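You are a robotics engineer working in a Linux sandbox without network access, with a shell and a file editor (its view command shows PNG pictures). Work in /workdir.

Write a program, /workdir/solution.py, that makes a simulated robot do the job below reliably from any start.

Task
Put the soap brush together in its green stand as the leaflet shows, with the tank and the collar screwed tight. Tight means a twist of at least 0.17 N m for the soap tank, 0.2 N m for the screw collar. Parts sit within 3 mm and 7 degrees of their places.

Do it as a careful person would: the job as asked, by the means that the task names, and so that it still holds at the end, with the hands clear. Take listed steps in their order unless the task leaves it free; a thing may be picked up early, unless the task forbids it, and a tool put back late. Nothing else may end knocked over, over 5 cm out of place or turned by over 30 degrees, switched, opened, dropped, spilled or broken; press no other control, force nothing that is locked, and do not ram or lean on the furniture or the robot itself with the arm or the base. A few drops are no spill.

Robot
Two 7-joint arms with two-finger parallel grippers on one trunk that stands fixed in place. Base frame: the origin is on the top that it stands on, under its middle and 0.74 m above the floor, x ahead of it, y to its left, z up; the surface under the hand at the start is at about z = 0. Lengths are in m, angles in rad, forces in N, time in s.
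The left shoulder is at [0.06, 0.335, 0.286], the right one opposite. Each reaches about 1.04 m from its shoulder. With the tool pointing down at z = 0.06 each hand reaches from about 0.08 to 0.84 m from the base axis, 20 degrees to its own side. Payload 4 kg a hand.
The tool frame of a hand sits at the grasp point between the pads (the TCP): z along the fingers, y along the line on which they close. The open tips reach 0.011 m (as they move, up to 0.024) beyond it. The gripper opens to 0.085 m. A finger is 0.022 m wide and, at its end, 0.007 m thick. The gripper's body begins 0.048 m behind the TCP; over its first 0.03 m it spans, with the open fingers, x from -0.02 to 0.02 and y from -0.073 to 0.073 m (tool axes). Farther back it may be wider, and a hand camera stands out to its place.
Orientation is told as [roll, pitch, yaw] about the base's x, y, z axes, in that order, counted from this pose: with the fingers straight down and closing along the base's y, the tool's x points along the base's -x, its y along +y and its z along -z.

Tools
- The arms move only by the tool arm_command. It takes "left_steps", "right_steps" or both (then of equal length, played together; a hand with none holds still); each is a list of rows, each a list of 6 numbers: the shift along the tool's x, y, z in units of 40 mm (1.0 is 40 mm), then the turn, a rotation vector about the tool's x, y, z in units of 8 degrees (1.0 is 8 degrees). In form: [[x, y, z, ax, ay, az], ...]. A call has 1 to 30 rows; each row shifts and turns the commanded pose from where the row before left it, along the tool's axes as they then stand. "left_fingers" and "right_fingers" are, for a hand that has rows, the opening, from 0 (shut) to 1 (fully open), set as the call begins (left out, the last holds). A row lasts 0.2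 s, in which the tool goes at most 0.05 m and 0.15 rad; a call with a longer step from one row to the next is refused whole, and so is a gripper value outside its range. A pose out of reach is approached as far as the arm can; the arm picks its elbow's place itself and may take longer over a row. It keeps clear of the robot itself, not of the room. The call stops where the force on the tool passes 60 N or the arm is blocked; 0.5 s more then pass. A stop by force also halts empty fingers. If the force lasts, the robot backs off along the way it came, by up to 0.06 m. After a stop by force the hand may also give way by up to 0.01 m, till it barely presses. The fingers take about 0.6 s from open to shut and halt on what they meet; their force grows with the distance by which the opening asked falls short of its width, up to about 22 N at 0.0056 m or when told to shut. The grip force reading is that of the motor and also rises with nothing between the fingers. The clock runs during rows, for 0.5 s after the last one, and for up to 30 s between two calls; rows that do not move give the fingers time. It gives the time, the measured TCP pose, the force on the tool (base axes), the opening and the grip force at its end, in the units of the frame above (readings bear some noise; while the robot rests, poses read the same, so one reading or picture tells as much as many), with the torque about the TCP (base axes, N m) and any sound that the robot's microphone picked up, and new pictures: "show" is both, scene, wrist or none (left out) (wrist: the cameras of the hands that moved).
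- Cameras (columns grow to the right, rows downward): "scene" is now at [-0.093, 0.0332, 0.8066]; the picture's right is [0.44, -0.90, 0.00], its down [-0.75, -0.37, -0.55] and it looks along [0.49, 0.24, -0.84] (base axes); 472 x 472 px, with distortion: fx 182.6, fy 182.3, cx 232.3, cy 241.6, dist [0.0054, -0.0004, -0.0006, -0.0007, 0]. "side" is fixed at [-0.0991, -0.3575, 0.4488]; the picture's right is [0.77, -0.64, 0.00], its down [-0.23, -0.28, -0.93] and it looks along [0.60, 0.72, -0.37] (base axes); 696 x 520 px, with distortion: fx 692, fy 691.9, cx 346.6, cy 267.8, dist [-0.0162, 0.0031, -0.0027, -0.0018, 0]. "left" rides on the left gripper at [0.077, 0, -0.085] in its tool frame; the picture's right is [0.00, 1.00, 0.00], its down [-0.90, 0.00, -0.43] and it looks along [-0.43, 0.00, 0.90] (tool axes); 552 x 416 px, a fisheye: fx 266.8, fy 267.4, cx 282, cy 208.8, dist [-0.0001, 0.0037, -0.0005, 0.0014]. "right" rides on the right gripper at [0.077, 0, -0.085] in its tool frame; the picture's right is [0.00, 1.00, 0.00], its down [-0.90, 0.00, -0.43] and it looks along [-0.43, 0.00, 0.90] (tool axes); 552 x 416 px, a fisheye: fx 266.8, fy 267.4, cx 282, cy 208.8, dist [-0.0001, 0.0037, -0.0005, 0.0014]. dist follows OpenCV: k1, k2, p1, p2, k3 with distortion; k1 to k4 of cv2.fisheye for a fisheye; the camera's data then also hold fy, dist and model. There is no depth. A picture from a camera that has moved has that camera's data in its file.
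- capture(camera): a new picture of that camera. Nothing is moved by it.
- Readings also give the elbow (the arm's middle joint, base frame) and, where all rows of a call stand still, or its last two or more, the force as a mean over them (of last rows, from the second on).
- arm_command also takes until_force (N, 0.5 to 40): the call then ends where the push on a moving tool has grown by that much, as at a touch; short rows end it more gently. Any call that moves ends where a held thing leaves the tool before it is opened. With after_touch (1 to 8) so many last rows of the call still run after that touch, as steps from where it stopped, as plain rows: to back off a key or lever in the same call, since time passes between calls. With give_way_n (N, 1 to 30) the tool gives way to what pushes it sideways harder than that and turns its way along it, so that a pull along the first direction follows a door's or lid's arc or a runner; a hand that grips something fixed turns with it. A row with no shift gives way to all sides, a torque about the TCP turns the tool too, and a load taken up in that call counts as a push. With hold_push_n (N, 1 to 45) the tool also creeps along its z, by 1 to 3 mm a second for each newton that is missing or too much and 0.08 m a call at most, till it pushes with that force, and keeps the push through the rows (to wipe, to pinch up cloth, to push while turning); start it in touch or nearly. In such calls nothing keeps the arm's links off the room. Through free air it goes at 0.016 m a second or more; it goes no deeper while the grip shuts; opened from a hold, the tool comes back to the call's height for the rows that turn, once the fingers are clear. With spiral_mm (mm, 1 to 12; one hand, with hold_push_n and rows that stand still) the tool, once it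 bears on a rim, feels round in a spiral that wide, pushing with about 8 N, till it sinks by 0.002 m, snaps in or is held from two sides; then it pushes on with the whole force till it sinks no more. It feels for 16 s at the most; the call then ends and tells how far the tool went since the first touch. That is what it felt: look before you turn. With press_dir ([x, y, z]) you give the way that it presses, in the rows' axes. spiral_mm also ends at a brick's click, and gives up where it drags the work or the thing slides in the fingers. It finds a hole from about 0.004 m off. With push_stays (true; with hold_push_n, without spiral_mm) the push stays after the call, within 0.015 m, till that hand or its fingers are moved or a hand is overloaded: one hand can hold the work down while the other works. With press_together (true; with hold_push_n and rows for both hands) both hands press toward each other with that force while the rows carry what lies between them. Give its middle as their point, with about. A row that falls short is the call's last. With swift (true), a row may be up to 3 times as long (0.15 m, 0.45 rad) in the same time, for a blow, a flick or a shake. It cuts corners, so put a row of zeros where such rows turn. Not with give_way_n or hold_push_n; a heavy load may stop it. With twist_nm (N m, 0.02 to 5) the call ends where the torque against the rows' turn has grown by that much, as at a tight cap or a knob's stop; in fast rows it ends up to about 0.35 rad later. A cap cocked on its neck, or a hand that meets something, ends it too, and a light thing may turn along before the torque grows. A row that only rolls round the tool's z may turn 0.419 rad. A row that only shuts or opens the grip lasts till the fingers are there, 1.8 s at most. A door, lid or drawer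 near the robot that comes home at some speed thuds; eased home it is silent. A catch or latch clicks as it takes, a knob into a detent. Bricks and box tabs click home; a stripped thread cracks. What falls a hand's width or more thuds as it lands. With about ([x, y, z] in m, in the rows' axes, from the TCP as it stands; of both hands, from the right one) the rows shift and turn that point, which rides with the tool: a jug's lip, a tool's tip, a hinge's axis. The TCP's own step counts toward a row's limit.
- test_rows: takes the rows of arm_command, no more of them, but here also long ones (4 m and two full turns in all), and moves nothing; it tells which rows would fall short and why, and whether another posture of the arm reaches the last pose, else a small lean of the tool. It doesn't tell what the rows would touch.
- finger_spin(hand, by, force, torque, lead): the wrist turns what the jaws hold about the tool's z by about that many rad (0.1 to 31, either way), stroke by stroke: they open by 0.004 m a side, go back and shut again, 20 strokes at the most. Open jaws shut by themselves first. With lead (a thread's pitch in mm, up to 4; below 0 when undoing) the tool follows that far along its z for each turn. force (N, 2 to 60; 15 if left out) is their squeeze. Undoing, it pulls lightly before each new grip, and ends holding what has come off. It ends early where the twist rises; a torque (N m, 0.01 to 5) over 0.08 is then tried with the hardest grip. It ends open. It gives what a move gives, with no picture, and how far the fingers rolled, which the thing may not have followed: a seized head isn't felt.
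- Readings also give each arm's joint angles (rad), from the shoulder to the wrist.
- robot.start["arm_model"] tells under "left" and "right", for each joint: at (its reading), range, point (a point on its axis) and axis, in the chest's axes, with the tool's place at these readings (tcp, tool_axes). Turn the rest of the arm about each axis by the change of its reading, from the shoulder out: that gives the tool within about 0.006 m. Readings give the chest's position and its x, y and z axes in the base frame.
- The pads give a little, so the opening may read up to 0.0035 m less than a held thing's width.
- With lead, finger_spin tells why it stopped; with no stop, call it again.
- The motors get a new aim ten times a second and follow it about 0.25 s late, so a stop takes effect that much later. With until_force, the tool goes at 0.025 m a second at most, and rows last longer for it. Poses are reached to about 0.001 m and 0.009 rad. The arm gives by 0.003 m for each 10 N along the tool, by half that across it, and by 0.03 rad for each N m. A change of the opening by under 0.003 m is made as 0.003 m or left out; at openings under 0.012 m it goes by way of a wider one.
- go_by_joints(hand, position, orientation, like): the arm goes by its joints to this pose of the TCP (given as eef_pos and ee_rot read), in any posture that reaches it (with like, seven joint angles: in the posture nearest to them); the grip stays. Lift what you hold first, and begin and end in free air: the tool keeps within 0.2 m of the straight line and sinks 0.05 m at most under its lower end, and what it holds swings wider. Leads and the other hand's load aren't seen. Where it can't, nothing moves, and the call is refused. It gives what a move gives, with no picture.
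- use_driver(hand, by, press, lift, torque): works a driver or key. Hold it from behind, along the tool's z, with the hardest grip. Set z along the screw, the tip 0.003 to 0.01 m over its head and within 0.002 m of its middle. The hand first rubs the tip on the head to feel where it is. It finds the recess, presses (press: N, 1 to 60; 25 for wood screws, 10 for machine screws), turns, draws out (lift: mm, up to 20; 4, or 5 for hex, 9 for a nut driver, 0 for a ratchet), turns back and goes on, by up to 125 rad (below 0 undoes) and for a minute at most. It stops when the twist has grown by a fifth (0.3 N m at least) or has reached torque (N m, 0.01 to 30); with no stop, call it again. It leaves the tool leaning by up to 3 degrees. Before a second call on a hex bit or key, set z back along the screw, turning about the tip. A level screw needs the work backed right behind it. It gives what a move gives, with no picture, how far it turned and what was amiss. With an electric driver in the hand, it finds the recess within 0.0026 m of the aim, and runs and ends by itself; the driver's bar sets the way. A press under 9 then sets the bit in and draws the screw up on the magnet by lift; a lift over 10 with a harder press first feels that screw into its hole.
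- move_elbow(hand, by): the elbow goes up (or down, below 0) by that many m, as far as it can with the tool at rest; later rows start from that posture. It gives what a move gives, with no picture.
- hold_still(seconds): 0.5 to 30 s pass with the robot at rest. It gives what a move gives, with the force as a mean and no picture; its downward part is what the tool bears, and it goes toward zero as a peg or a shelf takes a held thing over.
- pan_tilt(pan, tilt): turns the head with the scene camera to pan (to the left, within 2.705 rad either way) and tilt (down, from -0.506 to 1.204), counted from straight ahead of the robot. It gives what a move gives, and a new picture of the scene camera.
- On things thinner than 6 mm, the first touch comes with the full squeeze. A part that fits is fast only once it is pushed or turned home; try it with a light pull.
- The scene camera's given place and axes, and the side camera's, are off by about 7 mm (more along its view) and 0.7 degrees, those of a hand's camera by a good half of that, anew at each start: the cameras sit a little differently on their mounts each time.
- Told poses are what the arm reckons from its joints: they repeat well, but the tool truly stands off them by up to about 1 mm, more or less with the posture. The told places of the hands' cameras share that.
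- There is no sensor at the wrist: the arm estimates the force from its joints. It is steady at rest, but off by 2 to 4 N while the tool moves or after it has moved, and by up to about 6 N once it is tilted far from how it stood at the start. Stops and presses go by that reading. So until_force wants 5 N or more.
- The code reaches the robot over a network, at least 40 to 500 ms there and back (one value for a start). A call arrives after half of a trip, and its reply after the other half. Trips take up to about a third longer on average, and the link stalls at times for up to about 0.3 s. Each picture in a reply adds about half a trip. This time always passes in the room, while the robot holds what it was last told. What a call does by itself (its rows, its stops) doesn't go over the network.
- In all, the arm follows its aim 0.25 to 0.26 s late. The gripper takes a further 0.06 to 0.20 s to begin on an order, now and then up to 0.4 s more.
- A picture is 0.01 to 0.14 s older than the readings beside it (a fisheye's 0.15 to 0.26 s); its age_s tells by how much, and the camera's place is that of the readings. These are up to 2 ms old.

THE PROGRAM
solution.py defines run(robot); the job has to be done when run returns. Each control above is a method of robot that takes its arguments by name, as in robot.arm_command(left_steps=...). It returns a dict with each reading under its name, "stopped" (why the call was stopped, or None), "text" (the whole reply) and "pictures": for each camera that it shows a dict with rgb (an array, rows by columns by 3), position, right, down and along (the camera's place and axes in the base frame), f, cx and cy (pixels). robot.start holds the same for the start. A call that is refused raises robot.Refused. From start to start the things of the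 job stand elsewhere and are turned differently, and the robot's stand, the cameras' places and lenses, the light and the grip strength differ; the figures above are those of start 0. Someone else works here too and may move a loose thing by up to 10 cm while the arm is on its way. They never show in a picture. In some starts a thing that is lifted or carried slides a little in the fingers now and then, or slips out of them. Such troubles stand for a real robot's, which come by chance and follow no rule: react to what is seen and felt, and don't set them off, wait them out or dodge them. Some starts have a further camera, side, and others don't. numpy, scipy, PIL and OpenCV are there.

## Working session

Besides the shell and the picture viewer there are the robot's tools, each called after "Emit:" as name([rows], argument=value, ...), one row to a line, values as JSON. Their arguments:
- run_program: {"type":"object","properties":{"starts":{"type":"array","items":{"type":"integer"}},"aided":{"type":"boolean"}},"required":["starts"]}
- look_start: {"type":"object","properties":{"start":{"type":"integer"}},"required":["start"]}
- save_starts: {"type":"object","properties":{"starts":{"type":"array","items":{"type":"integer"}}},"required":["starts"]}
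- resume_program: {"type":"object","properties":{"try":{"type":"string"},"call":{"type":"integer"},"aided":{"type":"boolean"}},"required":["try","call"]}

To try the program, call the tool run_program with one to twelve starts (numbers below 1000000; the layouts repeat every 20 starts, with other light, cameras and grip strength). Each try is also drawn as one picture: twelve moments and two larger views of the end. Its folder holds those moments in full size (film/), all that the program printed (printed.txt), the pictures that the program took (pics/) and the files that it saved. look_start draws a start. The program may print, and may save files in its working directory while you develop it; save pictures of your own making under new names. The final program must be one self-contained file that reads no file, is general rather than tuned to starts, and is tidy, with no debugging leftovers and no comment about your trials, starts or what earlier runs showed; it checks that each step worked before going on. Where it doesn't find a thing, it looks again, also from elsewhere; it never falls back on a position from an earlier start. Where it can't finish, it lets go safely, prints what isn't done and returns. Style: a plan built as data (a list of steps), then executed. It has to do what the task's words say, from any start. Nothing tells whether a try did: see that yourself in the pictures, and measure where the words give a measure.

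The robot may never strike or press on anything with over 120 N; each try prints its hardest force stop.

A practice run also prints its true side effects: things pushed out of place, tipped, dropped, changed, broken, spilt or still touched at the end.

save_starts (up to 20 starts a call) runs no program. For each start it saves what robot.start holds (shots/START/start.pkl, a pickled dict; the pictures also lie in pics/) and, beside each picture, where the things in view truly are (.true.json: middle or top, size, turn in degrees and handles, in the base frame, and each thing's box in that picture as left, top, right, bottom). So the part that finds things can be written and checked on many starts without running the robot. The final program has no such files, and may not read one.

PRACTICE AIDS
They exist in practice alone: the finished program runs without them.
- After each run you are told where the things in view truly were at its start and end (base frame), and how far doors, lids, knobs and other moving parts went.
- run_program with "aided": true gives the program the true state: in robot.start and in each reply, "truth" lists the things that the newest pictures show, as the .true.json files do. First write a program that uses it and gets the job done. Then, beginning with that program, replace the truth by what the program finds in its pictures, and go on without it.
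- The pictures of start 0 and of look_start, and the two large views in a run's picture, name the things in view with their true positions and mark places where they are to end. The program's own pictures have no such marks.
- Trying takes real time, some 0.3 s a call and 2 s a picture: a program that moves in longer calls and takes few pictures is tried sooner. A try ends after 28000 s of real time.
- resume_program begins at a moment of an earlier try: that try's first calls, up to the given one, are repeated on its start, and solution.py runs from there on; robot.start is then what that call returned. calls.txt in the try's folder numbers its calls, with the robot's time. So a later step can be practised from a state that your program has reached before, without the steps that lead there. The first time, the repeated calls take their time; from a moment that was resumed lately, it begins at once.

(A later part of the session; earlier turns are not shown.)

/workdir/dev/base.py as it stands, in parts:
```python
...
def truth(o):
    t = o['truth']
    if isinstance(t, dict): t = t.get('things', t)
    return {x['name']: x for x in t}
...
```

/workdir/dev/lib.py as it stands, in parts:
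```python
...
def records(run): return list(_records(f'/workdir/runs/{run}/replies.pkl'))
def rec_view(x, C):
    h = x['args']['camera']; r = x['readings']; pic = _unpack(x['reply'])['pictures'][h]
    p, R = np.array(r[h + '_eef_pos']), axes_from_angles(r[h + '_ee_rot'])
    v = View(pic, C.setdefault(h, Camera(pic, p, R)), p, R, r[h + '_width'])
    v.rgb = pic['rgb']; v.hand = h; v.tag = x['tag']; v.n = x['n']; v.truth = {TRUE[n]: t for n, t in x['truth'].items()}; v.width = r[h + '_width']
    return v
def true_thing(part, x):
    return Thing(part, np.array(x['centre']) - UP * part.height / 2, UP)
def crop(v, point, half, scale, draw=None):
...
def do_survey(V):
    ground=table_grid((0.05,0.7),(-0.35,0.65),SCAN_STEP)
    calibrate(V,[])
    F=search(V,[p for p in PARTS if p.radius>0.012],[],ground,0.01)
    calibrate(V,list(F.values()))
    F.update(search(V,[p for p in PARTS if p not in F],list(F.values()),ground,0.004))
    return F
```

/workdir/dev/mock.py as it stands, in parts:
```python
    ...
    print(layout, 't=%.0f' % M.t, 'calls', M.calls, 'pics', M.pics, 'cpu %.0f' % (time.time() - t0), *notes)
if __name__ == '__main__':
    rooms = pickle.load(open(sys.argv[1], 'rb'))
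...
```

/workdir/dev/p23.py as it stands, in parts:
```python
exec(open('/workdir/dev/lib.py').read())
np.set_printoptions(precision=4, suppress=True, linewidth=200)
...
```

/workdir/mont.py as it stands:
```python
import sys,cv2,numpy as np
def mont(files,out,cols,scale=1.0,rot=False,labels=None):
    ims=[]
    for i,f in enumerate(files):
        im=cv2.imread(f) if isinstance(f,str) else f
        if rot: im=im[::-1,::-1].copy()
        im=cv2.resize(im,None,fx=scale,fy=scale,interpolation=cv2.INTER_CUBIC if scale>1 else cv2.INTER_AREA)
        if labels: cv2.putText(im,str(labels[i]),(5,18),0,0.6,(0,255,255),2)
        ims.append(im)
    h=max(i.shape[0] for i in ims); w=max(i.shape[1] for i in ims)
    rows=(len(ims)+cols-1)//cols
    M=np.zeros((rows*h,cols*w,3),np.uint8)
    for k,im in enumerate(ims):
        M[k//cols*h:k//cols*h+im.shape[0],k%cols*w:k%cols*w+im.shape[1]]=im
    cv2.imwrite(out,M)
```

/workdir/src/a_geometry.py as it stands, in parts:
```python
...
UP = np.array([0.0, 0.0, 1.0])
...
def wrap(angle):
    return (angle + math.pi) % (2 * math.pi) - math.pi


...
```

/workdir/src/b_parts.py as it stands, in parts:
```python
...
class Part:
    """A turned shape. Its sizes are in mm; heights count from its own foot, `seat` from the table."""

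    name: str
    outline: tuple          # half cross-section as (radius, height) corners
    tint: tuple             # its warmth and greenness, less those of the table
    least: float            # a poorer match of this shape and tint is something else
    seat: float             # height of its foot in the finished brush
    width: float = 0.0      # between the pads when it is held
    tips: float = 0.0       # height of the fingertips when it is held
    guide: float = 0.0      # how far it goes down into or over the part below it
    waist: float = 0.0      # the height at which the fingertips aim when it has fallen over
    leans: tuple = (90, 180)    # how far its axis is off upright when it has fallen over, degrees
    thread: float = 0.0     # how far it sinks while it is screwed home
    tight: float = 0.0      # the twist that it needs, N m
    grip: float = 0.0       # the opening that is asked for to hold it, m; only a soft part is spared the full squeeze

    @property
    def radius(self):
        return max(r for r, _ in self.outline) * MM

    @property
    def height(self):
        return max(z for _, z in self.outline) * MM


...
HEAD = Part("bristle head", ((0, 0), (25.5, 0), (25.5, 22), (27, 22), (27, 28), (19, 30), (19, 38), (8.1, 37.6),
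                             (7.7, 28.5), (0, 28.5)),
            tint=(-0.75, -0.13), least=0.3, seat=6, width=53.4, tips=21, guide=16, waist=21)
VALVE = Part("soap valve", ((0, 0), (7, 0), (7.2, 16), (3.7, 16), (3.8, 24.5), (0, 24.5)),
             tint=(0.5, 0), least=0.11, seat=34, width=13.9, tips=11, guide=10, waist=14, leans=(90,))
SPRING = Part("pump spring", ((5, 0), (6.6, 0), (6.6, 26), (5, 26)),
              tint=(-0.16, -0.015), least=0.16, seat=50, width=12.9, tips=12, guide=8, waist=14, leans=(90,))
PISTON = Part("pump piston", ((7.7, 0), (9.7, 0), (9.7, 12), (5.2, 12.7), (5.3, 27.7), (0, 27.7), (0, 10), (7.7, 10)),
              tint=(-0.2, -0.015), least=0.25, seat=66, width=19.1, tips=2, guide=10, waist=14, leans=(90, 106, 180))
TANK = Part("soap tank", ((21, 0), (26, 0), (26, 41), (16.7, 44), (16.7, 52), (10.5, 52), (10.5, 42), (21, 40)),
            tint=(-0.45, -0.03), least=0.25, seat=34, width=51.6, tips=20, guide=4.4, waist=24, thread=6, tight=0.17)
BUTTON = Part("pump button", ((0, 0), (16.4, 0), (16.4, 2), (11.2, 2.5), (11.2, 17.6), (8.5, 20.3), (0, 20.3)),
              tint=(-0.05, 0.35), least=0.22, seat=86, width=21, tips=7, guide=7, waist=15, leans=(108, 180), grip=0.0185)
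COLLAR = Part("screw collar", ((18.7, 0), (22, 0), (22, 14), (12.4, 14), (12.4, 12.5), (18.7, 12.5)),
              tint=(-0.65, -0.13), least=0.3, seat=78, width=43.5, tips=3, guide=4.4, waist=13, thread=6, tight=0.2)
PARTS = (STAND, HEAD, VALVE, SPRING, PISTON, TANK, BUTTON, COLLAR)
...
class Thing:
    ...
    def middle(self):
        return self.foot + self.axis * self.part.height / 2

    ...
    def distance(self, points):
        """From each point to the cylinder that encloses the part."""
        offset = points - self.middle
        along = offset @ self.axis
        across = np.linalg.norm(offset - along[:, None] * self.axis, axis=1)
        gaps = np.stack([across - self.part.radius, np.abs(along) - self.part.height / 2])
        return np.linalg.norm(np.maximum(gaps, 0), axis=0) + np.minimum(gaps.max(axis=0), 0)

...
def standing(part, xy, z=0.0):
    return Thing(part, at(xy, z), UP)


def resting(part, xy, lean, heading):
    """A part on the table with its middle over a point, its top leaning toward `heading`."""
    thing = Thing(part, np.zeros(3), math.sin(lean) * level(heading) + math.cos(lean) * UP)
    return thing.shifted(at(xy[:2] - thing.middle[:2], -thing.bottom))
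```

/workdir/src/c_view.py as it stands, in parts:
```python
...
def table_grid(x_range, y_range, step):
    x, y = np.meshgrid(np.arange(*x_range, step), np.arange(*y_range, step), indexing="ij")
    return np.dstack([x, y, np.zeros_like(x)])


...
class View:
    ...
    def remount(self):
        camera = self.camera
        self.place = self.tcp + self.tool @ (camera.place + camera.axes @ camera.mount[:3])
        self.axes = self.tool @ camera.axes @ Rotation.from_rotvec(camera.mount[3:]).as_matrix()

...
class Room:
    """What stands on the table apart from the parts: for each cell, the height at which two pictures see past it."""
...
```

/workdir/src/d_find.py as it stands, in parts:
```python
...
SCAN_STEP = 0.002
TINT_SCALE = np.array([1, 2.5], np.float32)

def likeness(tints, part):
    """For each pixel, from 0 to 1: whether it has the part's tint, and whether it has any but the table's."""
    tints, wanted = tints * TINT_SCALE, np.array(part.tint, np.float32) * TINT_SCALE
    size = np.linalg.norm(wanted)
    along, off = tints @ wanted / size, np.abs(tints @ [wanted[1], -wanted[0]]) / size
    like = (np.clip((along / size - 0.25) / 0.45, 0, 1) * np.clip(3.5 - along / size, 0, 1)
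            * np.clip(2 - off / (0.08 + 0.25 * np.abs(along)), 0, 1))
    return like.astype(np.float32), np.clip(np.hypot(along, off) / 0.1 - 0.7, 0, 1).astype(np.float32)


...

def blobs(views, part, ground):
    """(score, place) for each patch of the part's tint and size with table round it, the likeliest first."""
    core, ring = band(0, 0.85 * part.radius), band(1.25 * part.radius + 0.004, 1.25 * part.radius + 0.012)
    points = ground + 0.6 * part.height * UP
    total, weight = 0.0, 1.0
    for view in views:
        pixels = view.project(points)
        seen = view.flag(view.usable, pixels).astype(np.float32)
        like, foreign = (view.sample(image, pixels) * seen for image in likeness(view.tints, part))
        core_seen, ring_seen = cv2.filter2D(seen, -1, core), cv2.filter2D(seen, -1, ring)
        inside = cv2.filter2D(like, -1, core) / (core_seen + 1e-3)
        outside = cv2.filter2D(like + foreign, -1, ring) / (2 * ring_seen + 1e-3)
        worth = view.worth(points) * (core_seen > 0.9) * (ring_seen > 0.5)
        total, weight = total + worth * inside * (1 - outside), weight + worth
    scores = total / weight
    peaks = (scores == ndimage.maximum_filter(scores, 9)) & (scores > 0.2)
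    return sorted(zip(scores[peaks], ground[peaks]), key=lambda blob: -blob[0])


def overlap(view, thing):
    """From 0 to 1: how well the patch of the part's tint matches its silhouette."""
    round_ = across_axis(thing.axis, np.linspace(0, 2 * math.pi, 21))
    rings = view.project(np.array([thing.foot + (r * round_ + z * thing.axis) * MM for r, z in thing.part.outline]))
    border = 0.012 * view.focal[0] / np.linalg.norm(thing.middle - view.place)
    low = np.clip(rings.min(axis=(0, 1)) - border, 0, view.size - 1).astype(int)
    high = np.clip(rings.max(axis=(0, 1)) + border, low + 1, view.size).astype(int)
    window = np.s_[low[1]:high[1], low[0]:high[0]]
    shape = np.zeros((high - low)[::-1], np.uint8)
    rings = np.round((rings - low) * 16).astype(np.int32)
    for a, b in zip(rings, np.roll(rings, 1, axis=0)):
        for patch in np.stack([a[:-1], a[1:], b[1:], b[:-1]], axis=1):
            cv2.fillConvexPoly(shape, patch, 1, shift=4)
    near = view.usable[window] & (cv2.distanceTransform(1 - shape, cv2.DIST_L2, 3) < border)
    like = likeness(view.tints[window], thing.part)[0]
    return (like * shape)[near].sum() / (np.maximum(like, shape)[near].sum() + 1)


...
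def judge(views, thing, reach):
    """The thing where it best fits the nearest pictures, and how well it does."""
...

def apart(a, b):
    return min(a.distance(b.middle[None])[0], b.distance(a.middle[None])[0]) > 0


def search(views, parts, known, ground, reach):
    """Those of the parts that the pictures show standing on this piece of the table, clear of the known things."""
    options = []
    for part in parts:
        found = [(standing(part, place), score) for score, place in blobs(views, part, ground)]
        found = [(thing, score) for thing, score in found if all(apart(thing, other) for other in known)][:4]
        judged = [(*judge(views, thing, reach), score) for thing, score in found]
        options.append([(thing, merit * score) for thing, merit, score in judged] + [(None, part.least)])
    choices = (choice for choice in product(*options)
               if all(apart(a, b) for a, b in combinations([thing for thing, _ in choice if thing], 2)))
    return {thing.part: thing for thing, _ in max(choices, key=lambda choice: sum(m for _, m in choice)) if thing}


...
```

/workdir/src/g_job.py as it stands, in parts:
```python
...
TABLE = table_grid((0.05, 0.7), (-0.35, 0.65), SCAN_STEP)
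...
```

```bash
cd /workdir && grep -l "left the tool\|left the" runs/0[23]*/log.txt; for f in $(grep -l "left the" runs/0[23]*/log.txt); do echo "--- $f"; grep -B3 -A4 "STOP.*left the" $f | cut -c1-230; done
```

```text
runs/026_start1/log.txt
runs/030_start42/log.txt
runs/030_start48/log.txt
runs/030_start51/log.txt
runs/030_start54/log.txt
runs/030_start57/log.txt
runs/032_start46/log.txt
--- runs/026_start1/log.txt
SCREWED soap tank 720 {'name': 'soap tank', 'centre': [0.355, 0.03, 0.06], 'size': [0.052, 0.052, 0.052], 'yaw': 81.0, 'tilt': 0, 'foot_top_z': [0.034, 0.086]}
CHOOSE pump button ('left', 0.0) [[0.017, 5.236, 0.131], [0.018, 5.498, -0.006]]
225 t398 arm l 2 fingers=0.565 736.0 48.7 446.1 r 1.249 0.632 -1.672 F -24.8 8.6 -0.4 Tz 0.62 w 0.0576 13.0 q3 -0.031  ['stops so far: 1, the hardest at 69 N'] 
226 t400 go_ l 0  729.3 25.1 455.2 r 1.239 0.677 -1.78 F -6.9 -4.7 0.6 Tz 0.21 w 0.0516 2.5 q3 -0.044 STOP (left hand): the held thing left the tool ['stops so far: 1, the hardest at 69 N'] 
227 PIC left hover pump button wall 729 
228 t405 arm l 17  263.6 61.6 55.9 r 0.002 -0.005 2.098 F 0.5 -0.5 0.6 Tz -0.14 w 0.0484 0.0 q3 -0.908  ['stops so far: 1, the hardest at 69 N'] 
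229 PIC left close pump button wall 737 
230 t407 arm l 1 force=8 263.2 62.0 30.3 r 0.003 -0.007 2.099 F 0.3 0.2 0.9 Tz -0.09 w 0.0484 0.0 q3 -0.834  ['stops so far: 1, the hardest at 69 N'] 
--- runs/030_start42/log.txt
198 PIC right pick pump button wall 613 
  # check_loose [-0.9 -0.4  0.2]
199 t373 arm r 2 force=8 fingers=0.412 227.0 46.0 31.5 r -0.002 0.0 -2.091 F 0.8 -0.4 -0.3 Tz -0.03 w 0.0349 0.0 q3 -0.01   
200 t374 arm r 2 fingers=0.218 227.0 46.0 31.7 r -0.002 0.001 -2.091 F 0.8 -0.6 1.1 Tz -0.03 w 0.0204 5.4 q3 -0.01 STOP in row 2 (right hand): the held thing left the tool  button(228,46,10,49,0)
201 t376 arm r 2  226.5 45.6 107.0 r -0.003 0.003 -2.091 F 0.9 0.2 -1.7 Tz -0.02 w 0.0199 3.8 q3 -0.019   button(227,45,85,49,0)
== insert pump button
202 t378 go_ r 0  230.2 156.3 129.6 r -0.003 -0.002 -1.962 F 1.2 -0.2 -0.1 Tz 0.0 w 0.0199 3.7 q3 -0.03   button(231,156,108,57,0)
203 t380 go_ r 0  209.3 248.7 155.0 r 0.005 0.002 -1.836 F 1.1 1.3 -1.5 Tz 0.0 w 0.0199 3.9 q3 -0.026   button(210,248,133,64,0)
--- runs/030_start48/log.txt
89 t147 arm r 2 fingers=0 430.3 369.9 28.6 r 0.002 0.347 -2.091 F 0.4 1.0 0.8 Tz 0.12 w 0.0191 24.9 q3 0.009   
90 t148 arm r 2  430.4 369.8 104.2 r 0.002 0.345 -2.091 F 0.3 -0.9 -0.7 Tz 0.0 w 0.0191 24.9 q3 0.005   piston(433,375,90,70,0)
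== insert pump piston
91 t150 go_ r 0  320.0 331.2 123.5 r 0.002 0.352 -1.995 F -1.8 -2.3 0.5 Tz 0.0 w 0.0 19.5 q3 -0.012 STOP (right hand): the held thing left the tool  piston(249,198,14,96,0)
PRINT Setback: the right arm was stopped (right hand): the held thing left the tool; the commanded pose is now the measured one.
== let_go 
92 t153 arm r 2 force=20 321.5 331.3 170.1 r 0.004 0.353 -1.999 F -1.2 -0.2 0.8 Tz 0.06 w 0.0 19.3 q3 -0.014   piston(249,197,14,99,0)
93 t154 go_ r 0  322.4 331.3 220.0 r 0.004 0.353 -1.999 F 0.3 1.3 -1.0 Tz 0.17 w 0.0 20.0 q3 -0.019   
--- runs/030_start51/log.txt
82 t134 arm r 2 fingers=0 394.0 67.6 26.7 r 0.0 -0.002 0.004 F -0.9 0.2 0.8 Tz -0.07 w 0.0192 38.2 q3 -0.012   
83 t136 arm r 2  394.1 67.3 101.3 r 0.0 -0.002 0.004 F 0.4 1.2 -0.1 Tz 0.04 w 0.0192 38.0 q3 -0.009   piston(394,67,89,-107,0)
== insert pump piston
84 t138 go_ r 0  272.2 243.3 124.2 r 0.0 0.009 0.403 F -3.1 1.4 2.1 Tz -0.1 w 0.0 30.7 q3 0.031 STOP (right hand): the held thing left the tool  piston(247,343,15,-72,8)
PRINT Setback: the right arm was stopped (right hand): the held thing left the tool; the commanded pose is now the measured one.
== let_go 
85 t140 arm r 2 force=20 277.6 240.4 170.0 r -0.002 0.005 0.394 F -0.3 0.6 0.5 Tz -0.08 w 0.0 30.4 q3 0.023   piston(247,343,14,-68,0)
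86 t144 go_ r 0  482.6 -19.3 253.8 r -0.002 0.003 -1.253 F -1.3 1.9 0.1 Tz 0.08 w 0.0 30.4 q3 0.019   
--- runs/030_start54/log.txt
221 t438 arm r 2 fingers=0 215.8 -106.9 25.4 r 0.0 0.003 -1.834 F -0.5 0.5 -0.4 Tz 0.2 w 0.0436 30.5 q3 -0.014   
222 t440 arm r 2  215.6 -107.3 99.9 r 0.0 0.002 -1.834 F -0.8 0.4 -1.0 Tz 0.03 w 0.0436 30.5 q3 -0.045   collar(215,-108,82,157,0)
== insert screw collar
223 t441 go_ r 0  226.3 -68.1 108.0 r 0.002 -0.004 -1.796 F -0.7 -0.3 -0.1 Tz 0.23 w 0.0 24.5 q3 -0.058 STOP (right hand): the held thing left the tool  collar(224,-78,7,156,0)
PRINT Setback: the right arm was stopped (right hand): the held thing left the tool; the commanded pose is now the measured one.
== let_go 
224 t444 arm r 2 force=20 226.8 -69.0 170.3 r 0.004 -0.002 -1.798 F -0.4 0.3 -0.9 Tz 0.05 w 0.0 25.1 q3 -0.075   
225 t447 go_ r 0  228.3 -68.7 280.2 r 0.005 0.003 -1.798 F 0.5 1.0 0.0 Tz -0.11 w 0.0 24.5 q3 -0.087   
--- runs/030_start57/log.txt
101 t169 arm l 2 fingers=0 275.3 17.9 37.1 r 0.0 0.002 -2.621 F 0.8 0.8 -1.0 Tz -0.04 w 0.0127 21.9 q3 -0.003   spring(275,17,13,142,1)
102 t170 arm l 2  275.4 17.3 111.5 r 0.0 0.002 -2.621 F 2.1 0.7 -1.5 Tz -0.03 w 0.0127 22.6 q3 0.0   spring(275,17,88,142,1)
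== insert pump spring
103 t171 go_ l 0  344.8 60.9 116.0 r -0.002 0.0 -2.426 F 0.6 0.2 -0.9 Tz -0.02 w 0.0 17.8 q3 0.0 STOP (left hand): the held thing left the tool  spring(460,146,7,128,93)
PRINT Setback: the left arm was stopped (left hand): the held thing left the tool; the commanded pose is now the measured one.
== let_go 
104 t174 arm l 2 force=20 342.7 59.1 170.1 r 0.0 0.0 -2.432 F -0.1 0.4 -2.9 Tz 0.04 w 0.0 17.4 q3 0.0   spring(459,145,6,129,90)
105 t176 go_ l 0  456.6 239.8 223.6 r -0.001 -0.002 -2.201 F 1.8 0.1 -1.4 Tz 0.0 w 0.0 17.7 q3 0.012   
--- runs/032_start46/log.txt
166 t301 go_ r 0  258.9 247.1 193.6 r 0.026 -0.225 2.534 F -0.5 0.5 -0.7 Tz -0.12 w 0.0436 33.6 q3 0.03   collar(257,248,174,4,6)
167 t303 go_ r 0  310.4 107.7 193.6 r 0.276 -0.038 2.294 F -1.1 0.1 -0.9 Tz -0.01 w 0.0436 34.2 q3 -0.002   collar(307,103,174,-7,23)
168 t305 go_ r 0  318.8 24.4 99.3 r 0.29 0.735 2.517 F 0.1 1.2 0.0 Tz 0.13 w 0.0436 33.7 q3 0.023   collar(327,12,86,17,63)
169 t308 go_ r 0  321.3 84.8 78.5 r 0.009 1.241 2.887 F 2.1 0.1 0.9 Tz 0.04 w 0.0 21.8 q3 0.03 STOP (right hand): the held thing left the tool  collar(265,97,7,131,180)
FAILED the right arm was stopped (right hand): the held thing left the tool; the commanded pose is now the measured one
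== let_go 
170 t312 arm r 3 force=20 321.3 84.3 170.2 r 0.009 1.241 2.887 F 1.0 1.6 0.5 Tz 0.06 w 0.0 22.1 q3 0.03   
171 t314 go_ r 0  321.6 83.1 280.3 r 0.009 1.239 2.887 F 1.2 1.6 0.0 Tz -0.15 w 0.0 21.8 q3 0.03   
```

```bash
cd /workdir && grep -E "PIC|LIFT|FAILED|SKIP|^==.*(find|look)" runs/032_start46/log.txt | cut -c1-220 | sed -n 22,140p
```

```text
134 PIC right pick pump button wall 287 
136 PIC right pick pump button wall 289 
158 PIC right pick screw collar wall 347 
160 PIC right pick screw collar wall 350 
FAILED the right arm was stopped (right hand): the held thing left the tool; the commanded pose is now the measured one
181 PIC left let_go  wall 385 
184 PIC left let_go  wall 388 
187 PIC right let_go  wall 394 
189 PIC right let_go  wall 397 
191 PIC right let_go  wall 401 
193 PIC right let_go  wall 405 
196 PIC right let_go  wall 409 
199 PIC left let_go  wall 413 
201 PIC left let_go  wall 416 
204 PIC left let_go  wall 420 
LIFT bristle head left 0.008903981633974482 0 -0.35 1.2207963267948965 [300. -40.  27.] 1.5707963267948966 -2.6179938779914944
208 PIC left close bristle head wall 424 
210 PIC left close bristle head wall 426 
LIFT soap valve right -8.673617379884035e-19 0 0.2 0.2 [300. 360.   7.] 1.5707963267948966 2.0943951023931957
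222 PIC right close soap valve wall 445 
224 PIC right close soap valve wall 447 
LIFT pump spring left 0.00853922207786921 0 -0.35 1.2207963267948965 [260. 120.   7.] 1.5707963267948966 -2.0943951023931957
234 PIC left close pump spring wall 467 
236 PIC left close pump spring wall 469 
LIFT pump piston left 0.008576631575957156 0 -0.35 1.2207963267948965 [380. 160.  10.] 1.5707963267948966 -2.356194490192345
240 PIC left close pump piston wall 475 
242 PIC left close pump piston wall 476 
LIFT soap tank left 0.008233407045799302 0 -0.35 1.2207963267948965 [300. 200.  26.] 1.5707963267948966 -2.0943951023931957
246 PIC left close soap tank wall 480 
248 PIC left close soap tank wall 482 
LIFT pump button right 0.008275222039230621 0 -0.5 1.24 [420.  80.  13.] 1.8849555921538759 -3.141592653589793
258 PIC right close pump button wall 504 
260 PIC right close pump button wall 506 
LIFT screw collar right 0.0037999999999999996 0 0.2 0.2 [252. 270.   7.] 0.0 0.0
264 PIC right close screw collar wall 517 
266 PIC right close screw collar wall 519 
277 PIC left pick bristle head wall 539 
279 PIC left pick bristle head wall 541 
302 PIC right pick soap tank wall 594 
304 PIC right pick soap tank wall 597 
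327 PIC right pick pump button wall 661 
329 PIC right pick pump button wall 663 
346 PIC right pick screw collar wall 705 
348 PIC right pick screw collar wall 707 
FAILED the fingers did not close on the screw collar
362 PIC right pick pump piston wall 734 
364 PIC right pick pump piston wall 737 
390 PIC left release  wall 802 
393 PIC left release  wall 808 
397 PIC right release  wall 818 
399 PIC right release  wall 823 
401 PIC right release  wall 826 
403 PIC right release  wall 831 
406 PIC right release  wall 837 
409 PIC left release  wall 842 
411 PIC left release  wall 845 
414 PIC left release  wall 852 
LIFT bristle head left 0.008903981633974482 0.0 -0.35 1.2207963267948965 [340.   0.  19.] 3.141592653589793 -2.6179938779913576
417 PIC left close bristle head wall 858 
419 PIC left close bristle head wall 860 
LIFT soap valve right -8.673617379884035e-19 0 0.2 0.2 [300. 360.   7.] 1.5707963267948966 2.0943951023931957
429 PIC right close soap valve wall 879 
431 PIC right close soap valve wall 881 
LIFT pump spring left 0.00853922207786921 0 -0.35 1.2207963267948965 [260. 120.   7.] 1.5707963267948966 -2.0943951023931957
441 PIC left close pump spring wall 900 
443 PIC left close pump spring wall 903 
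LIFT pump piston left 0.008903981633974482 0.5235987755982988 -0.35 1.2207963267948965 [380. 160.  14.] 3.141592653589793 -2.3561944901921157
447 PIC left close pump piston wall 908 
449 PIC left close pump piston wall 910 
LIFT soap tank right 0.008903981633974482 0.5235987755982988 -0.35 1.2207963267948965 [300. 200.  26.] 3.141592653589793 -2.0943951023930953
460 PIC right close soap tank wall 931 
462 PIC right close soap tank wall 933 
LIFT pump button left 0.008903981633974482 0.2617993877991494 -0.35 1.2207963267948965 [260. -40.  10.] 3.141592653589793 -0.785398163397449
473 PIC left close pump button wall 956 
475 PIC left close pump button wall 958 
LIFT screw collar right 0.0037999999999999996 0 0.2 0.2 [260. 269.   7.] 0.0 0.0
486 PIC right close screw collar wall 980 
488 PIC right close screw collar wall 982 
```

```bash
cd /workdir && cat > dev/q1.py <<'E'
exec(open('/workdir/dev/lib.py').read())
def load(run):
    C={}; V=[rec_view(x,C) for x in records(run) if x['name']=='capture']
    do_survey(V[:10])
    for v in V: v.remount()
    return V
if __name__=='__main__':
    V=load('032_start46')
    for v in V:
        if v.n in (204,414,266,488): print(v.n,{p.name.split()[-1]:(np.round(np.array(t['centre'])*1000).tolist(),t['yaw'],t['tilt']) for p,t in v.truth.items()})
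    ims=[]
    for v in V:
        if v.tag.startswith('close'):
            p=[p for p in PARTS if p.name==v.tag[6:]][0]; t=v.truth[p]
            im=crop(v,t['centre'],80,1.4); cv2.putText(im,'%d %s %s'%(v.n,p.name.split()[-1],t['tilt']),(2,12),0,0.45,(0,0,255),1); ims.append(im)
    rows=[np.hstack(ims[i:i+7]) for i in range(0,28,7)]
    cv2.imwrite('/workdir/dev/out.png',np.vstack(rows))
E
python dev/q1.py
```

```text
204 {'stand': ([376.0, 261.0, 11.0], -146.0, 0), 'head': ([313.0, -57.0, 27.0], 123.0, 87), 'valve': ([300.0, 363.0, 7.0], 28.0, 90), 'spring': ([259.0, 131.0, 6.0], 142.0, 90), 'piston': ([374.0, 158.0, 9.0], 102.0, 105), 'button': ([416.0, 79.0, 13.0], 118.0, 108), 'tank': ([316.0, 194.0, 26.0], 151.0, 90), 'collar': ([265.0, 97.0, 7.0], 131.0, 180)}
266 {'stand': ([376.0, 261.0, 11.0], -146.0, 0), 'head': ([313.0, -57.0, 27.0], 123.0, 87), 'valve': ([300.0, 363.0, 7.0], 28.0, 90), 'spring': ([259.0, 131.0, 6.0], 142.0, 90), 'piston': ([374.0, 158.0, 9.0], 102.0, 105), 'button': ([416.0, 79.0, 13.0], 118.0, 108), 'tank': ([316.0, 194.0, 26.0], 151.0, 90), 'collar': ([265.0, 97.0, 7.0], 131.0, 180)}
414 {'stand': ([376.0, 261.0, 11.0], -146.0, 0), 'head': ([342.0, 0.0, 20.0], 83.0, 177), 'valve': ([300.0, 363.0, 7.0], 28.0, 90), 'spring': ([259.0, 131.0, 6.0], 142.0, 90), 'piston': ([374.0, 158.0, 9.0], 102.0, 105), 'button': ([416.0, 79.0, 13.0], 118.0, 108), 'tank': ([316.0, 194.0, 26.0], 151.0, 90), 'collar': ([265.0, 97.0, 7.0], 131.0, 180)}
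488 {'stand': ([376.0, 261.0, 11.0], -146.0, 0), 'head': ([342.0, 0.0, 20.0], 83.0, 177), 'valve': ([300.0, 363.0, 7.0], 28.0, 90), 'spring': ([259.0, 131.0, 6.0], 142.0, 90), 'piston': ([374.0, 158.0, 9.0], 102.0, 105), 'button': ([416.0, 79.0, 13.0], 118.0, 108), 'tank': ([316.0, 194.0, 26.0], 151.0, 90), 'collar': ([265.0, 97.0, 7.0], 131.0, 180)}
```

View /workdir/dev/out.png

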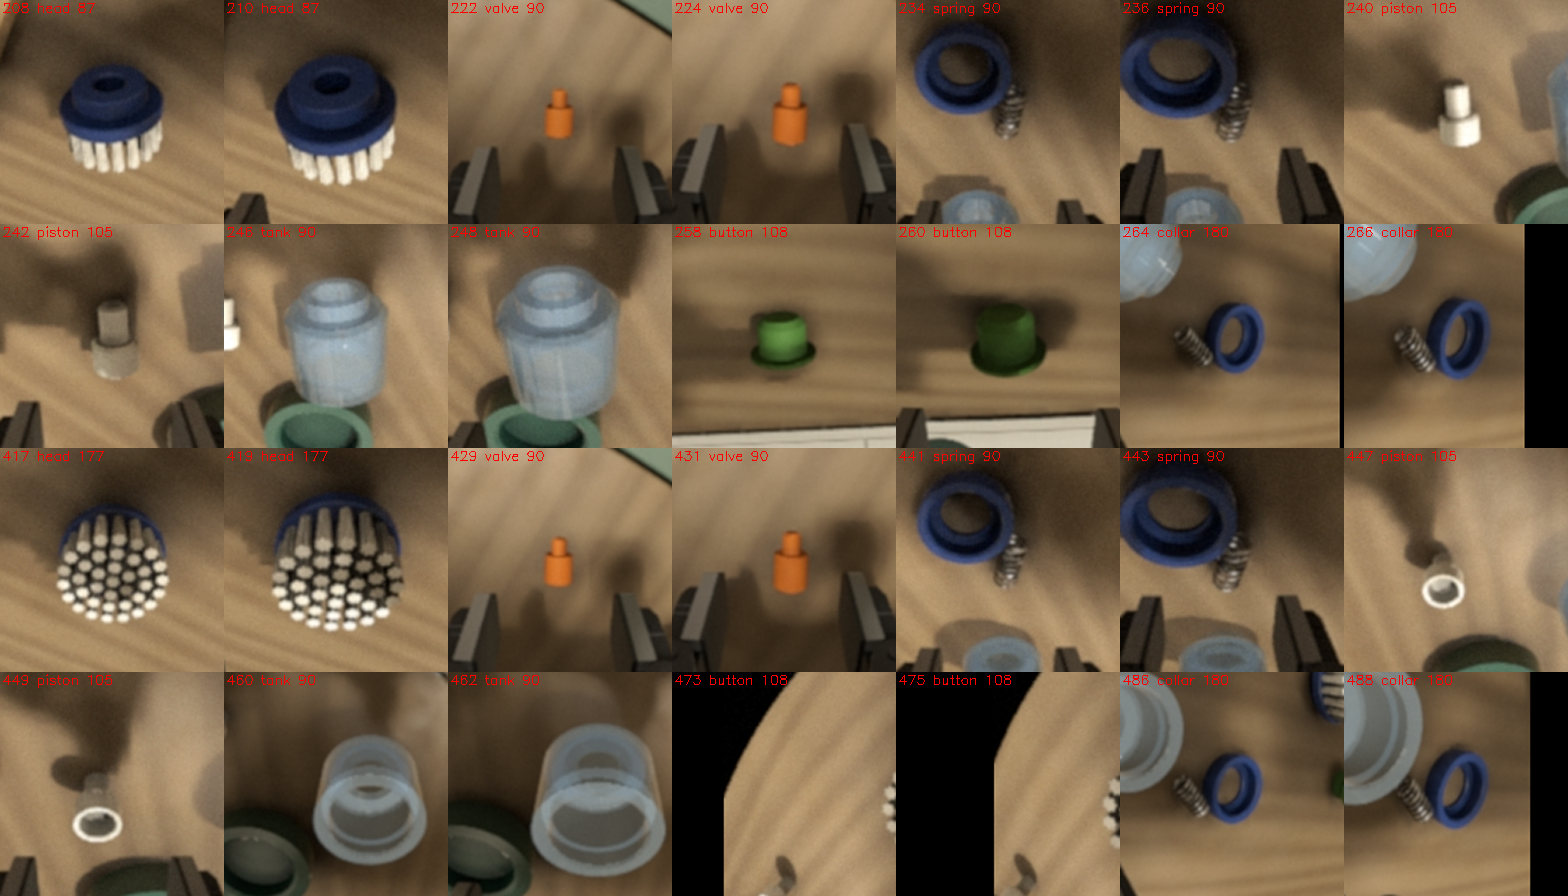

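```bash
cd /workdir && cp -r src /tmp/src_bak_032 && python - <<'E'
import re
def sub(f,a,b):
    s=open(f).read(); assert s.count(a)==1,(f,a,s.count(a)); open(f,'w').write(s.replace(a,b))
f='src/b_parts.py'
sub(f,'''    thread: float = 0.0 ''','''    underside: tuple = ()   # a further tint that it shows when it has fallen over
    thread: float = 0.0 ''')
sub(f,'''guide=16, waist=21)''','''guide=16, waist=21,
            underside=(-0.2, -0.015))''')
sub(f,'''leans=(90, 106, 180))''','''leans=(105, 180))''')
f='src/d_find.py'
sub(f,'''def likeness(tints, part):
    """For each pixel, from 0 to 1: whether it has the part's tint, and whether it has any but the table's."""
    tints, wanted = tints * TINT_SCALE, np.array(part.tint, np.float32) * TINT_SCALE
    size = np.linalg.norm(wanted)
    along, off = tints @ wanted / size, np.abs(tints @ [wanted[1], -wanted[0]]) / size
    like = (np.clip((along / size - 0.25) / 0.45, 0, 1) * np.clip(3.5 - along / size, 0, 1)
            * np.clip(2 - off / (0.08 + 0.25 * np.abs(along)), 0, 1))
    return like.astype(np.float32), np.clip(np.hypot(along, off) / 0.1 - 0.7, 0, 1).astype(np.float32)
''','''def likeness(tints, part, fallen):
    """For each pixel, from 0 to 1: whether it has a tint of the part, and whether it has any but the table's."""
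    tints, like = tints * TINT_SCALE, 0.0
    for tint in (part.tint, part.underside) if fallen and part.underside else (part.tint,):
        wanted = tint * TINT_SCALE
        size = np.linalg.norm(wanted)
        along, off = tints @ wanted / size, np.abs(tints @ [wanted[1], -wanted[0]]) / size
        like = np.maximum(like, np.clip((along / size - 0.25) / 0.45, 0, 1) * np.clip(3.5 - along / size, 0, 1)
                          * np.clip(2 - off / (0.08 + 0.25 * np.abs(along)), 0, 1))
    return like.astype(np.float32), np.clip(np.hypot(along, off) / 0.1 - 0.7, 0, 1).astype(np.float32)
''')
sub(f,'def blobs(views, part, ground):','def blobs(views, part, ground, fallen):')
sub(f,'points = ground + 0.6 * part.height * UP','points = ground + ((0.6 * part.height + part.radius) / 2 if fallen else 0.6 * part.height) * UP')
sub(f,'likeness(view.tints, part))','likeness(view.tints, part, fallen))')
sub(f,'likeness(view.tints[window], thing.part)[0]','likeness(view.tints[window], thing.part, thing.lean)[0]')
sub(f,'''def apart(a, b):''','''def judge_fallen(views, thing, reach):
    """Like `judge`, for whichever way of resting on the table fits best."""
    def best(poses):
        judged = (judge(views, resting(thing.part, thing.middle, *pose), reach) for pose in poses)
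        return max(judged, key=lambda option: option[1])

    leans = np.radians([0, *thing.part.leans])
    thing, merit = best((lean, heading) for lean in leans
                        for heading in np.arange(12 if 0 < lean < 3 else 1) * math.pi / 6)
    for step in (0.18, 0.06) if thing.lies else ():
        thing, merit = best((thing.lean, thing.heading + turn) for turn in (-step, 0, step))
    return thing, merit


def apart(a, b):''')
sub(f,'''def search(views, parts, known, ground, reach):
    """Those of the parts that the pictures show standing on this piece of the table, clear of the known things."""''','''def search(views, parts, known, ground, reach, fallen=()):
    """Those of the parts that the pictures show on this piece of the table, clear of the known things."""''')
sub(f,'blobs(views, part, ground)]','blobs(views, part, ground, part in fallen)]')
sub(f,'(*judge(views, thing, reach), score)','(*(judge_fallen if part in fallen else judge)(views, thing, reach), score)')
sub('src/b_parts.py','''    @property
    def heading(self):''','''    @property
    def lies(self):
        return abs(self.axis[2]) < 0.9

    @property
    def heading(self):''')
E
cat > dev/q2.py <<'E'
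exec(open('/workdir/dev/q1.py').read().split("if __name__")[0])
def show(t): return '(%.0f,%.0f) l%.0f h%.0f'%(*(t.middle[:2]*1000),math.degrees(t.lean),math.degrees(t.heading))
def study(S,parts):
    T=S[-1].truth
    for p in parts:
        t0=time.time(); B=blobs(S,p,TABLE,True)[:4]
        print(p.name,np.round(np.array(T[p]['centre'])*1000),T[p]['tilt'],'least',p.least)
        for sc,pl in B:
            t,m=judge_fallen(S,standing(p,pl),0.01 if p.radius>0.012 else 0.005); m0=judge(S,standing(p,pl),0.01 if p.radius>0.012 else 0.005)[1]
            print('    blob %.2f'%sc,np.round(pl[:2]*1000),show(t),'merit %.2f (standing %.2f) total %.2f'%(m,m0,m*sc))
        print('    %.1fs'%(time.time()-t0))
if __name__=='__main__':
    V=load('032_start46')
    study([v for v in V if 181<=v.n<=204],PARTS[1:]); study([v for v in V if 390<=v.n<=414],(HEAD,PISTON,TANK,BUTTON))
E
python dev/q2.py
```

```text
bristle head [313. -57.  27.] 87 least 0.3
    blob 0.81 [264.  98.] (265,96) l180 h0 merit 0.37 (standing 0.26) total 0.30
    blob 0.81 [316. 194.] (316,194) l180 h0 merit 0.43 (standing 0.29) total 0.35
    blob 0.76 [312. -60.] (314,-56) l90 h-150 merit 0.38 (standing 0.15) total 0.29
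    blob 0.55 [ 92. 306.] (81,310) l180 h0 merit 0.19 (standing 0.01) total 0.10
    1.4s
soap valve [300. 363.   7.] 90 least 0.11
    blob 0.81 [300. 362.] (300,363) l90 h117 merit 0.32 (standing 0.21) total 0.26
    blob 0.32 [ 376. -334.] (376,-328) l90 h83 merit 0.03 (standing 0.02) total 0.01
    blob 0.32 [314. 516.] (311,516) l0 h0 merit 0.05 (standing 0.05) total 0.02
    blob 0.29 [346. 516.] (345,522) l90 h80 merit 0.06 (standing 0.05) total 0.02
    0.8s
pump spring [259. 131.   6.] 90 least 0.16
    blob 0.74 [ 456. -150.] (458,-156) l90 h80 merit 0.21 (standing 0.18) total 0.15
    blob 0.72 [ 508. -150.] (509,-155) l90 h80 merit 0.22 (standing 0.18) total 0.16
    blob 0.71 [380. 166.] (373,159) l90 h-127 merit 0.29 (standing 0.20) total 0.21
    blob 0.71 [366. 150.] (372,159) l90 h-130 merit 0.29 (standing 0.12) total 0.21
    0.8s
pump piston [374. 158.   9.] 105 least 0.25
    blob 0.87 [374. 160.] (375,162) l180 h0 merit 0.34 (standing 0.26) total 0.29
    blob 0.79 [ 456. -152.] (458,-147) l180 h0 merit 0.24 (standing 0.22) total 0.19
    blob 0.78 [ 508. -154.] (509,-149) l180 h0 merit 0.23 (standing 0.21) total 0.18
    blob 0.69 [ 510. -318.] (510,-309) l105 h90 merit 0.17 (standing 0.13) total 0.12
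    0.8s
soap tank [316. 194.  26.] 90 least 0.25
    blob 0.85 [316. 196.] (316,194) l90 h-120 merit 0.46 (standing 0.27) total 0.39
    blob 0.73 [312. -58.] (312,-62) l90 h-140 merit 0.26 (standing 0.16) total 0.19
    blob 0.67 [266.  96.] (274,95) l0 h0 merit 0.30 (standing 0.30) total 0.20
    blob 0.39 [  90. -294.] (63,-311) l90 h-74 merit 0.15 (standing 0.04) total 0.06
    1.2s
pump button [416.  79.  13.] 108 least 0.22
    blob 0.86 [416.  78.] (416,78) l108 h-177 merit 0.43 (standing 0.32) total 0.37
    blob 0.35 [534. 524.] (537,530) l180 h0 merit 0.27 (standing 0.15) total 0.09
    0.7s
screw collar [265.  97.   7.] 180 least 0.3
    blob 0.68 [318. 196.] (334,185) l90 h-37 merit 0.17 (standing 0.13) total 0.11
    blob 0.64 [266. 100.] (265,96) l180 h0 merit 0.68 (standing 0.63) total 0.43
    blob 0.47 [306. -58.] (312,-63) l90 h40 merit 0.18 (standing 0.09) total 0.09
    blob 0.45 [ 226. -234.] (227,-255) l90 h7 merit 0.22 (standing 0.04) total 0.10
    1.0s
bristle head [342.   0.  20.] 177 least 0.3
    blob 0.82 [264.  98.] (262,98) l180 h0 merit 0.36 (standing 0.26) total 0.29
    blob 0.82 [342.   0.] (340,-0) l180 h0 merit 0.53 (standing 0.14) total 0.43
    blob 0.77 [304. 202.] (299,204) l180 h0 merit 0.59 (standing 0.36) total 0.45
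    blob 0.57 [ 90. 306.] (80,312) l180 h0 merit 0.19 (standing 0.01) total 0.11
    1.3s
pump piston [374. 158.   9.] 105 least 0.25
    blob 0.84 [382. 162.] (383,162) l180 h0 merit 0.51 (standing 0.43) total 0.43
    blob 0.78 [ 456. -152.] (459,-146) l180 h0 merit 0.24 (standing 0.22) total 0.19
    blob 0.78 [ 508. -154.] (509,-149) l180 h0 merit 0.23 (standing 0.20) total 0.18
    blob 0.70 [ 458. -318.] (460,-309) l180 h0 merit 0.17 (standing 0.12) total 0.12
    0.8s
soap tank [316. 194.  26.] 90 least 0.25
    blob 0.76 [342.   2.] (340,3) l180 h0 merit 0.26 (standing 0.23) total 0.20
    blob 0.75 [302. 202.] (300,200) l180 h0 merit 0.62 (standing 0.47) total 0.46
    blob 0.68 [264.  98.] (272,96) l0 h0 merit 0.29 (standing 0.29) total 0.20
    blob 0.39 [  88. -294.] (52,-311) l90 h-74 merit 0.15 (standing 0.05) total 0.06
    1.1s
pump button [416.  79.  13.] 108 least 0.22
    blob 0.86 [262. -42.] (264,-41) l180 h0 merit 0.74 (standing 0.47) total 0.64
    blob 0.36 [534. 526.] (537,529) l180 h0 merit 0.27 (standing 0.15) total 0.10
    0.7s
```

```bash
cd /workdir && cat > dev/q3.py <<'E'
exec(open('/workdir/dev/q2.py').read().split("if __name__")[0])
def close(views,p,xy,label):
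    G=table_grid((xy[0]-0.08,xy[0]+0.08),(xy[1]-0.08,xy[1]+0.08),SCAN_STEP); t0=time.time()
    print(label,p.name,'least',p.least)
    for sc,pl in blobs(views,p,G,True)[:3]:
        t,m=judge_fallen(views,standing(p,pl),0.01 if p.radius>0.012 else 0.006)
        alt=[max(judge(views,resting(p,t.middle,l,h),0.006)[1] for h in np.arange(12 if 0<l<3 else 1)*math.pi/6 if not(l==t.lean and t.lies and abs(wrap(h-t.heading))<1.5)) if (l!=t.lean or t.lies) else 0 for l in np.radians([0,*p.leans])]
        print('    blob %.2f'%sc,np.round(pl[:2]*1000),show(t),'merit %.2f total %.2f'%(m,m*sc),'others',np.round(alt,2))
if __name__=='__main__':
    V=load('032_start46'); N={v.n:v for v in V}
    for p,ns,xy in ((HEAD,(208,210),(.313,-.057)),(VALVE,(222,224),(.3,.363)),(SPRING,(234,236),(.259,.131)),(SPRING,(234,264),(.259,.131)),(PISTON,(240,242),(.374,.158)),(TANK,(246,248),(.316,.194)),(BUTTON,(258,260),(.416,.079)),(COLLAR,(234,264),(.265,.097)),
                    (HEAD,(417,419),(.342,0)),(PISTON,(447,449),(.38,.16)),(TANK,(460,462),(.3,.2)),(BUTTON,(473,475),(.26,-.04))):
        close([N[n] for n in ns],p,xy,str(ns))
E
python dev/q3.py; grep PIC runs/030_start57/log.txt | cut -c1-120 | sed -n 22,60p
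```

```text
96 PIC left pick pump spring wall 223 
98 PIC left pick pump spring wall 225 
112 PIC left find  wall 253 
115 PIC left find  wall 261 
118 PIC right find  wall 273 
120 PIC right find  wall 279 
122 PIC right find  wall 284 
124 PIC right find  wall 290 
127 PIC right find  wall 296 
130 PIC left find  wall 302 
132 PIC left find  wall 305 
135 PIC left find  wall 313 
137 PIC left review_stack  wall 316 
141 PIC left review_stack  wall 335 
143 PIC left review_stack  wall 342 
147 PIC right review_stack  wall 355 
149 PIC right review_stack  wall 360 
151 PIC right review_stack  wall 367 
153 PIC right review_stack  wall 373 
157 PIC right review_stack  wall 380 
159 PIC left review_stack  wall 384 
161 PIC left review_stack  wall 387 
164 PIC left review_stack  wall 394 
166 PIC left review_stack  wall 409 
169 PIC left review_stack  wall 414 
172 PIC right review_stack  wall 421 
174 PIC right review_stack  wall 426 
176 PIC right review_stack  wall 431 
178 PIC right review_stack  wall 437 
181 PIC right review_stack  wall 445 
184 PIC left review_stack  wall 451 
186 PIC left review_stack  wall 455 
189 PIC left review_stack  wall 461 
193 PIC left pick pump spring wall 482 
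195 PIC left pick pump spring wall 485 
209 PIC left find  wall 511 
212 PIC left find  wall 515 
215 PIC right find  wall 523 
217 PIC right find  wall 527 Traceback (most recent call last):
  File "/workdir/dev/q3.py", line 1, in <module>
    exec(open('/workdir/dev/q2.py').read().split("if __name__")[0])
    ~~~~^^^^^^^^^^^^^^^^^^^^^^^^^^^^^^^^^^^^^^^^^^^^^^^^^^^^^^^^^^^
  File "<string>", line 1
    exec(open('/workdir/dev/q1.py').read().split("
                                                 ^
SyntaxError: unterminated string literal (detected at line 1)
```

```bash
cd /workdir && cat > dev/qlib.py <<'E'
exec(open('/workdir/dev/lib.py').read())
def load(run):
    C={}; V=[rec_view(x,C) for x in records(run) if x['name']=='capture']
    do_survey(V[:10])
    for v in V: v.remount()
    return V
def show(t): return '(%.0f,%.0f) l%.0f h%.0f'%(*(t.middle[:2]*1000),math.degrees(t.lean),math.degrees(t.heading))
E
sed -i '1s#.*#exec(open("/workdir/dev/qlib.py").read())#' dev/q3.py; cat >> dev/q3.py <<'E'
    V=load('030_start57'); N={v.n:v for v in V}
    close([N[193],N[195]],SPRING,(.459,.145),'57')
E
python dev/q3.py
```

```text
(208, 210) bristle head least 0.3
    blob 0.86 [321. -53.] (314,-56) l90 h-147 merit 0.64 total 0.55 others [0.2  0.24 0.37]
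(222, 224) soap valve least 0.11
    blob 0.92 [302. 361.] (301,363) l90 h117 merit 0.47 total 0.43 others [0.29 0.27]
(234, 236) pump spring least 0.16
    blob 0.72 [263. 137.] (258,131) l90 h-130 merit 0.19 total 0.14 others [0.06 0.08]
    blob 0.42 [297. 169.] (303,170) l90 h-20 merit 0.04 total 0.02 others [0.04 0.04]
    blob 0.41 [339. 167.] (331,167) l90 h23 merit 0.06 total 0.03 others [0.   0.04]
(234, 264) pump spring least 0.16
    blob 0.71 [263. 137.] (258,130) l90 h50 merit 0.22 total 0.16 others [0.09 0.14]
    blob 0.43 [295. 211.] (307,218) l90 h60 merit 0.08 total 0.03 others [0.04 0.07]
    blob 0.43 [231. 211.] (230,213) l0 h0 merit 0.01 total 0.00 others [0.   0.01]
(240, 242) pump piston least 0.25
    blob 0.83 [382. 166.] (374,159) l105 h-130 merit 0.44 total 0.36 others [0.14 0.16 0.23]
    blob 0.46 [320. 170.] (317,175) l105 h70 merit 0.04 total 0.02 others [0.04 0.04 0.04]
    blob 0.38 [340. 204.] (354,213) l105 h-30 merit 0.08 total 0.03 others [0.03 0.03 0.01]
(246, 248) soap tank least 0.25
    blob 0.75 [310. 184.] (316,194) l90 h-120 merit 0.62 total 0.47 others [0.25 0.39 0.33]
    blob 0.26 [368. 148.] (380,141) l90 h-33 merit 0.02 total 0.01 others [0.   0.01 0.01]
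    blob 0.23 [264. 114.] (255,104) l90 h46 merit 0.00 total 0.00 others [0. 0. 0.]
(258, 260) pump button least 0.22
    blob 0.93 [420.  79.] (415,78) l108 h-177 merit 0.64 total 0.59 others [0.27 0.57 0.41]
(234, 264) screw collar least 0.3
    blob 0.82 [311. 175.] (307,182) l90 h-134 merit 0.20 total 0.17 others [0.17 0.17 0.12]
    blob 0.66 [267.  99.] (265,96) l180 h0 merit 0.69 total 0.46 others [0.5  0.24 0.  ]
(417, 419) bristle head least 0.3
    blob 0.79 [346.  -2.] (342,0) l180 h0 merit 0.39 total 0.31 others [0.04 0.2  0.  ]
    blob 0.71 [262.  78.] (262,93) l90 h-90 merit 0.14 total 0.10 others [0.08 0.1  0.12]
(447, 449) pump piston least 0.25
    blob 0.90 [386. 174.] (390,185) l105 h67 merit 0.30 total 0.27 others [0.18 0.09 0.08]
    blob 0.43 [320. 192.] (323,204) l105 h-3 merit 0.05 total 0.02 others [0.02 0.04 0.03]
    blob 0.40 [306. 176.] (306,180) l180 h0 merit 0.10 total 0.04 others [0.03 0.04 0.  ]
(460, 462) soap tank least 0.25
    blob 0.68 [298. 220.] (303,207) l0 h0 merit 0.38 total 0.26 others [0.   0.35 0.72]
    blob 0.66 [300. 186.] (299,198) l180 h0 merit 0.69 total 0.46 others [0.39 0.35 0.  ]
    blob 0.42 [380. 232.] (375,241) l90 h-40 merit 0.08 total 0.03 others [0.05 0.08 0.07]
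(473, 475) pump button least 0.22
    blob 0.94 [266. -42.] (265,-41) l180 h0 merit 0.76 total 0.71 others [0.28 0.58 0.  ]
57 pump spring least 0.16
    blob 0.25 [389.  65.] (392,66) l90 h63 merit 0.07 total 0.02 others [-0.    0.06]
    blob 0.24 [411.  79.] (411,82) l0 h0 merit 0.18 total 0.04 others [0.  0.1]
```

```bash
cd /workdir && cat > dev/q4.py <<'E'
exec(open("/workdir/dev/qlib.py").read())
def cand(V0,S,parts,known):
    F=do_survey(V0); room=Room(V0,F.values())
    for v in S: v.remount()
    for p in parts:
        print(p.name,np.round(np.array(S[-1].truth[p]['centre'])*1000))
        B=[(sc,pl) for sc,pl in blobs(S,p,TABLE,True) if room.distance((pl+0.004*UP)[None])[0]>0.004 and all(apart(standing(p,pl),true_thing(o,S[-1].truth[o])) for o in PARTS if o is not p)]
        for sc,pl in B[:4]:
            t,m=judge_fallen(S,standing(p,pl),0.01)
            print('    blob %.2f'%sc,np.round(pl[:2]*1000),show(t),'merit %.2f total %.2f'%(m,m*sc))
V=load('030_start57'); cand(V[:10],[v for v in V if 112<=v.n<=135],[SPRING],0)
ims=[crop(v,(.459,.145,.007),30,3) for v in V if 112<=v.n<=135]
V=load('032_start46'); cand(V[:10],[v for v in V if 181<=v.n<=204],[SPRING,PISTON,VALVE],0)
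cv2.imwrite('dev/out.png',np.vstack([np.hstack(ims[:5]),np.hstack(ims[5:])]))
E
python dev/q4.py
```

```text
pump spring [459. 145.   6.]
    blob 0.59 [456. 142.] (461,145) l90 h33 merit 0.12 total 0.07
    blob 0.51 [50. -8.] (29,-7) l90 h150 merit 0.05 total 0.03
    blob 0.45 [378.  10.] (391,-5) l90 h173 merit 0.05 total 0.02
    blob 0.38 [ 264. -250.] (267,-250) l90 h117 merit 0.07 total 0.03
pump spring [259. 131.   6.]
    blob 0.71 [380. 166.] (373,159) l90 h-127 merit 0.29 total 0.21
    blob 0.71 [366. 150.] (372,159) l90 h-130 merit 0.29 total 0.21
    blob 0.65 [262. 134.] (257,118) l90 h-166 merit 0.08 total 0.05
    blob 0.44 [214. 600.] (240,605) l90 h-173 merit 0.05 total 0.02
pump piston [374. 158.   9.]
    blob 0.87 [374. 160.] (375,162) l180 h0 merit 0.34 total 0.29
    blob 0.40 [308. 226.] (317,215) l105 h-33 merit 0.08 total 0.03
    blob 0.40 [346. 200.] (336,201) l105 h150 merit 0.07 total 0.03
    blob 0.38 [ 272. -228.] (278,-226) l180 h0 merit 0.06 total 0.02
soap valve [300. 363.   7.]
    blob 0.81 [300. 362.] (300,363) l90 h117 merit 0.32 total 0.26
    blob 0.24 [ 280. -130.] (277,-142) l0 h0 merit 0.02 total 0.00
    blob 0.22 [ 380. -134.] (379,-148) l90 h-93 merit 0.05 total 0.01
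```

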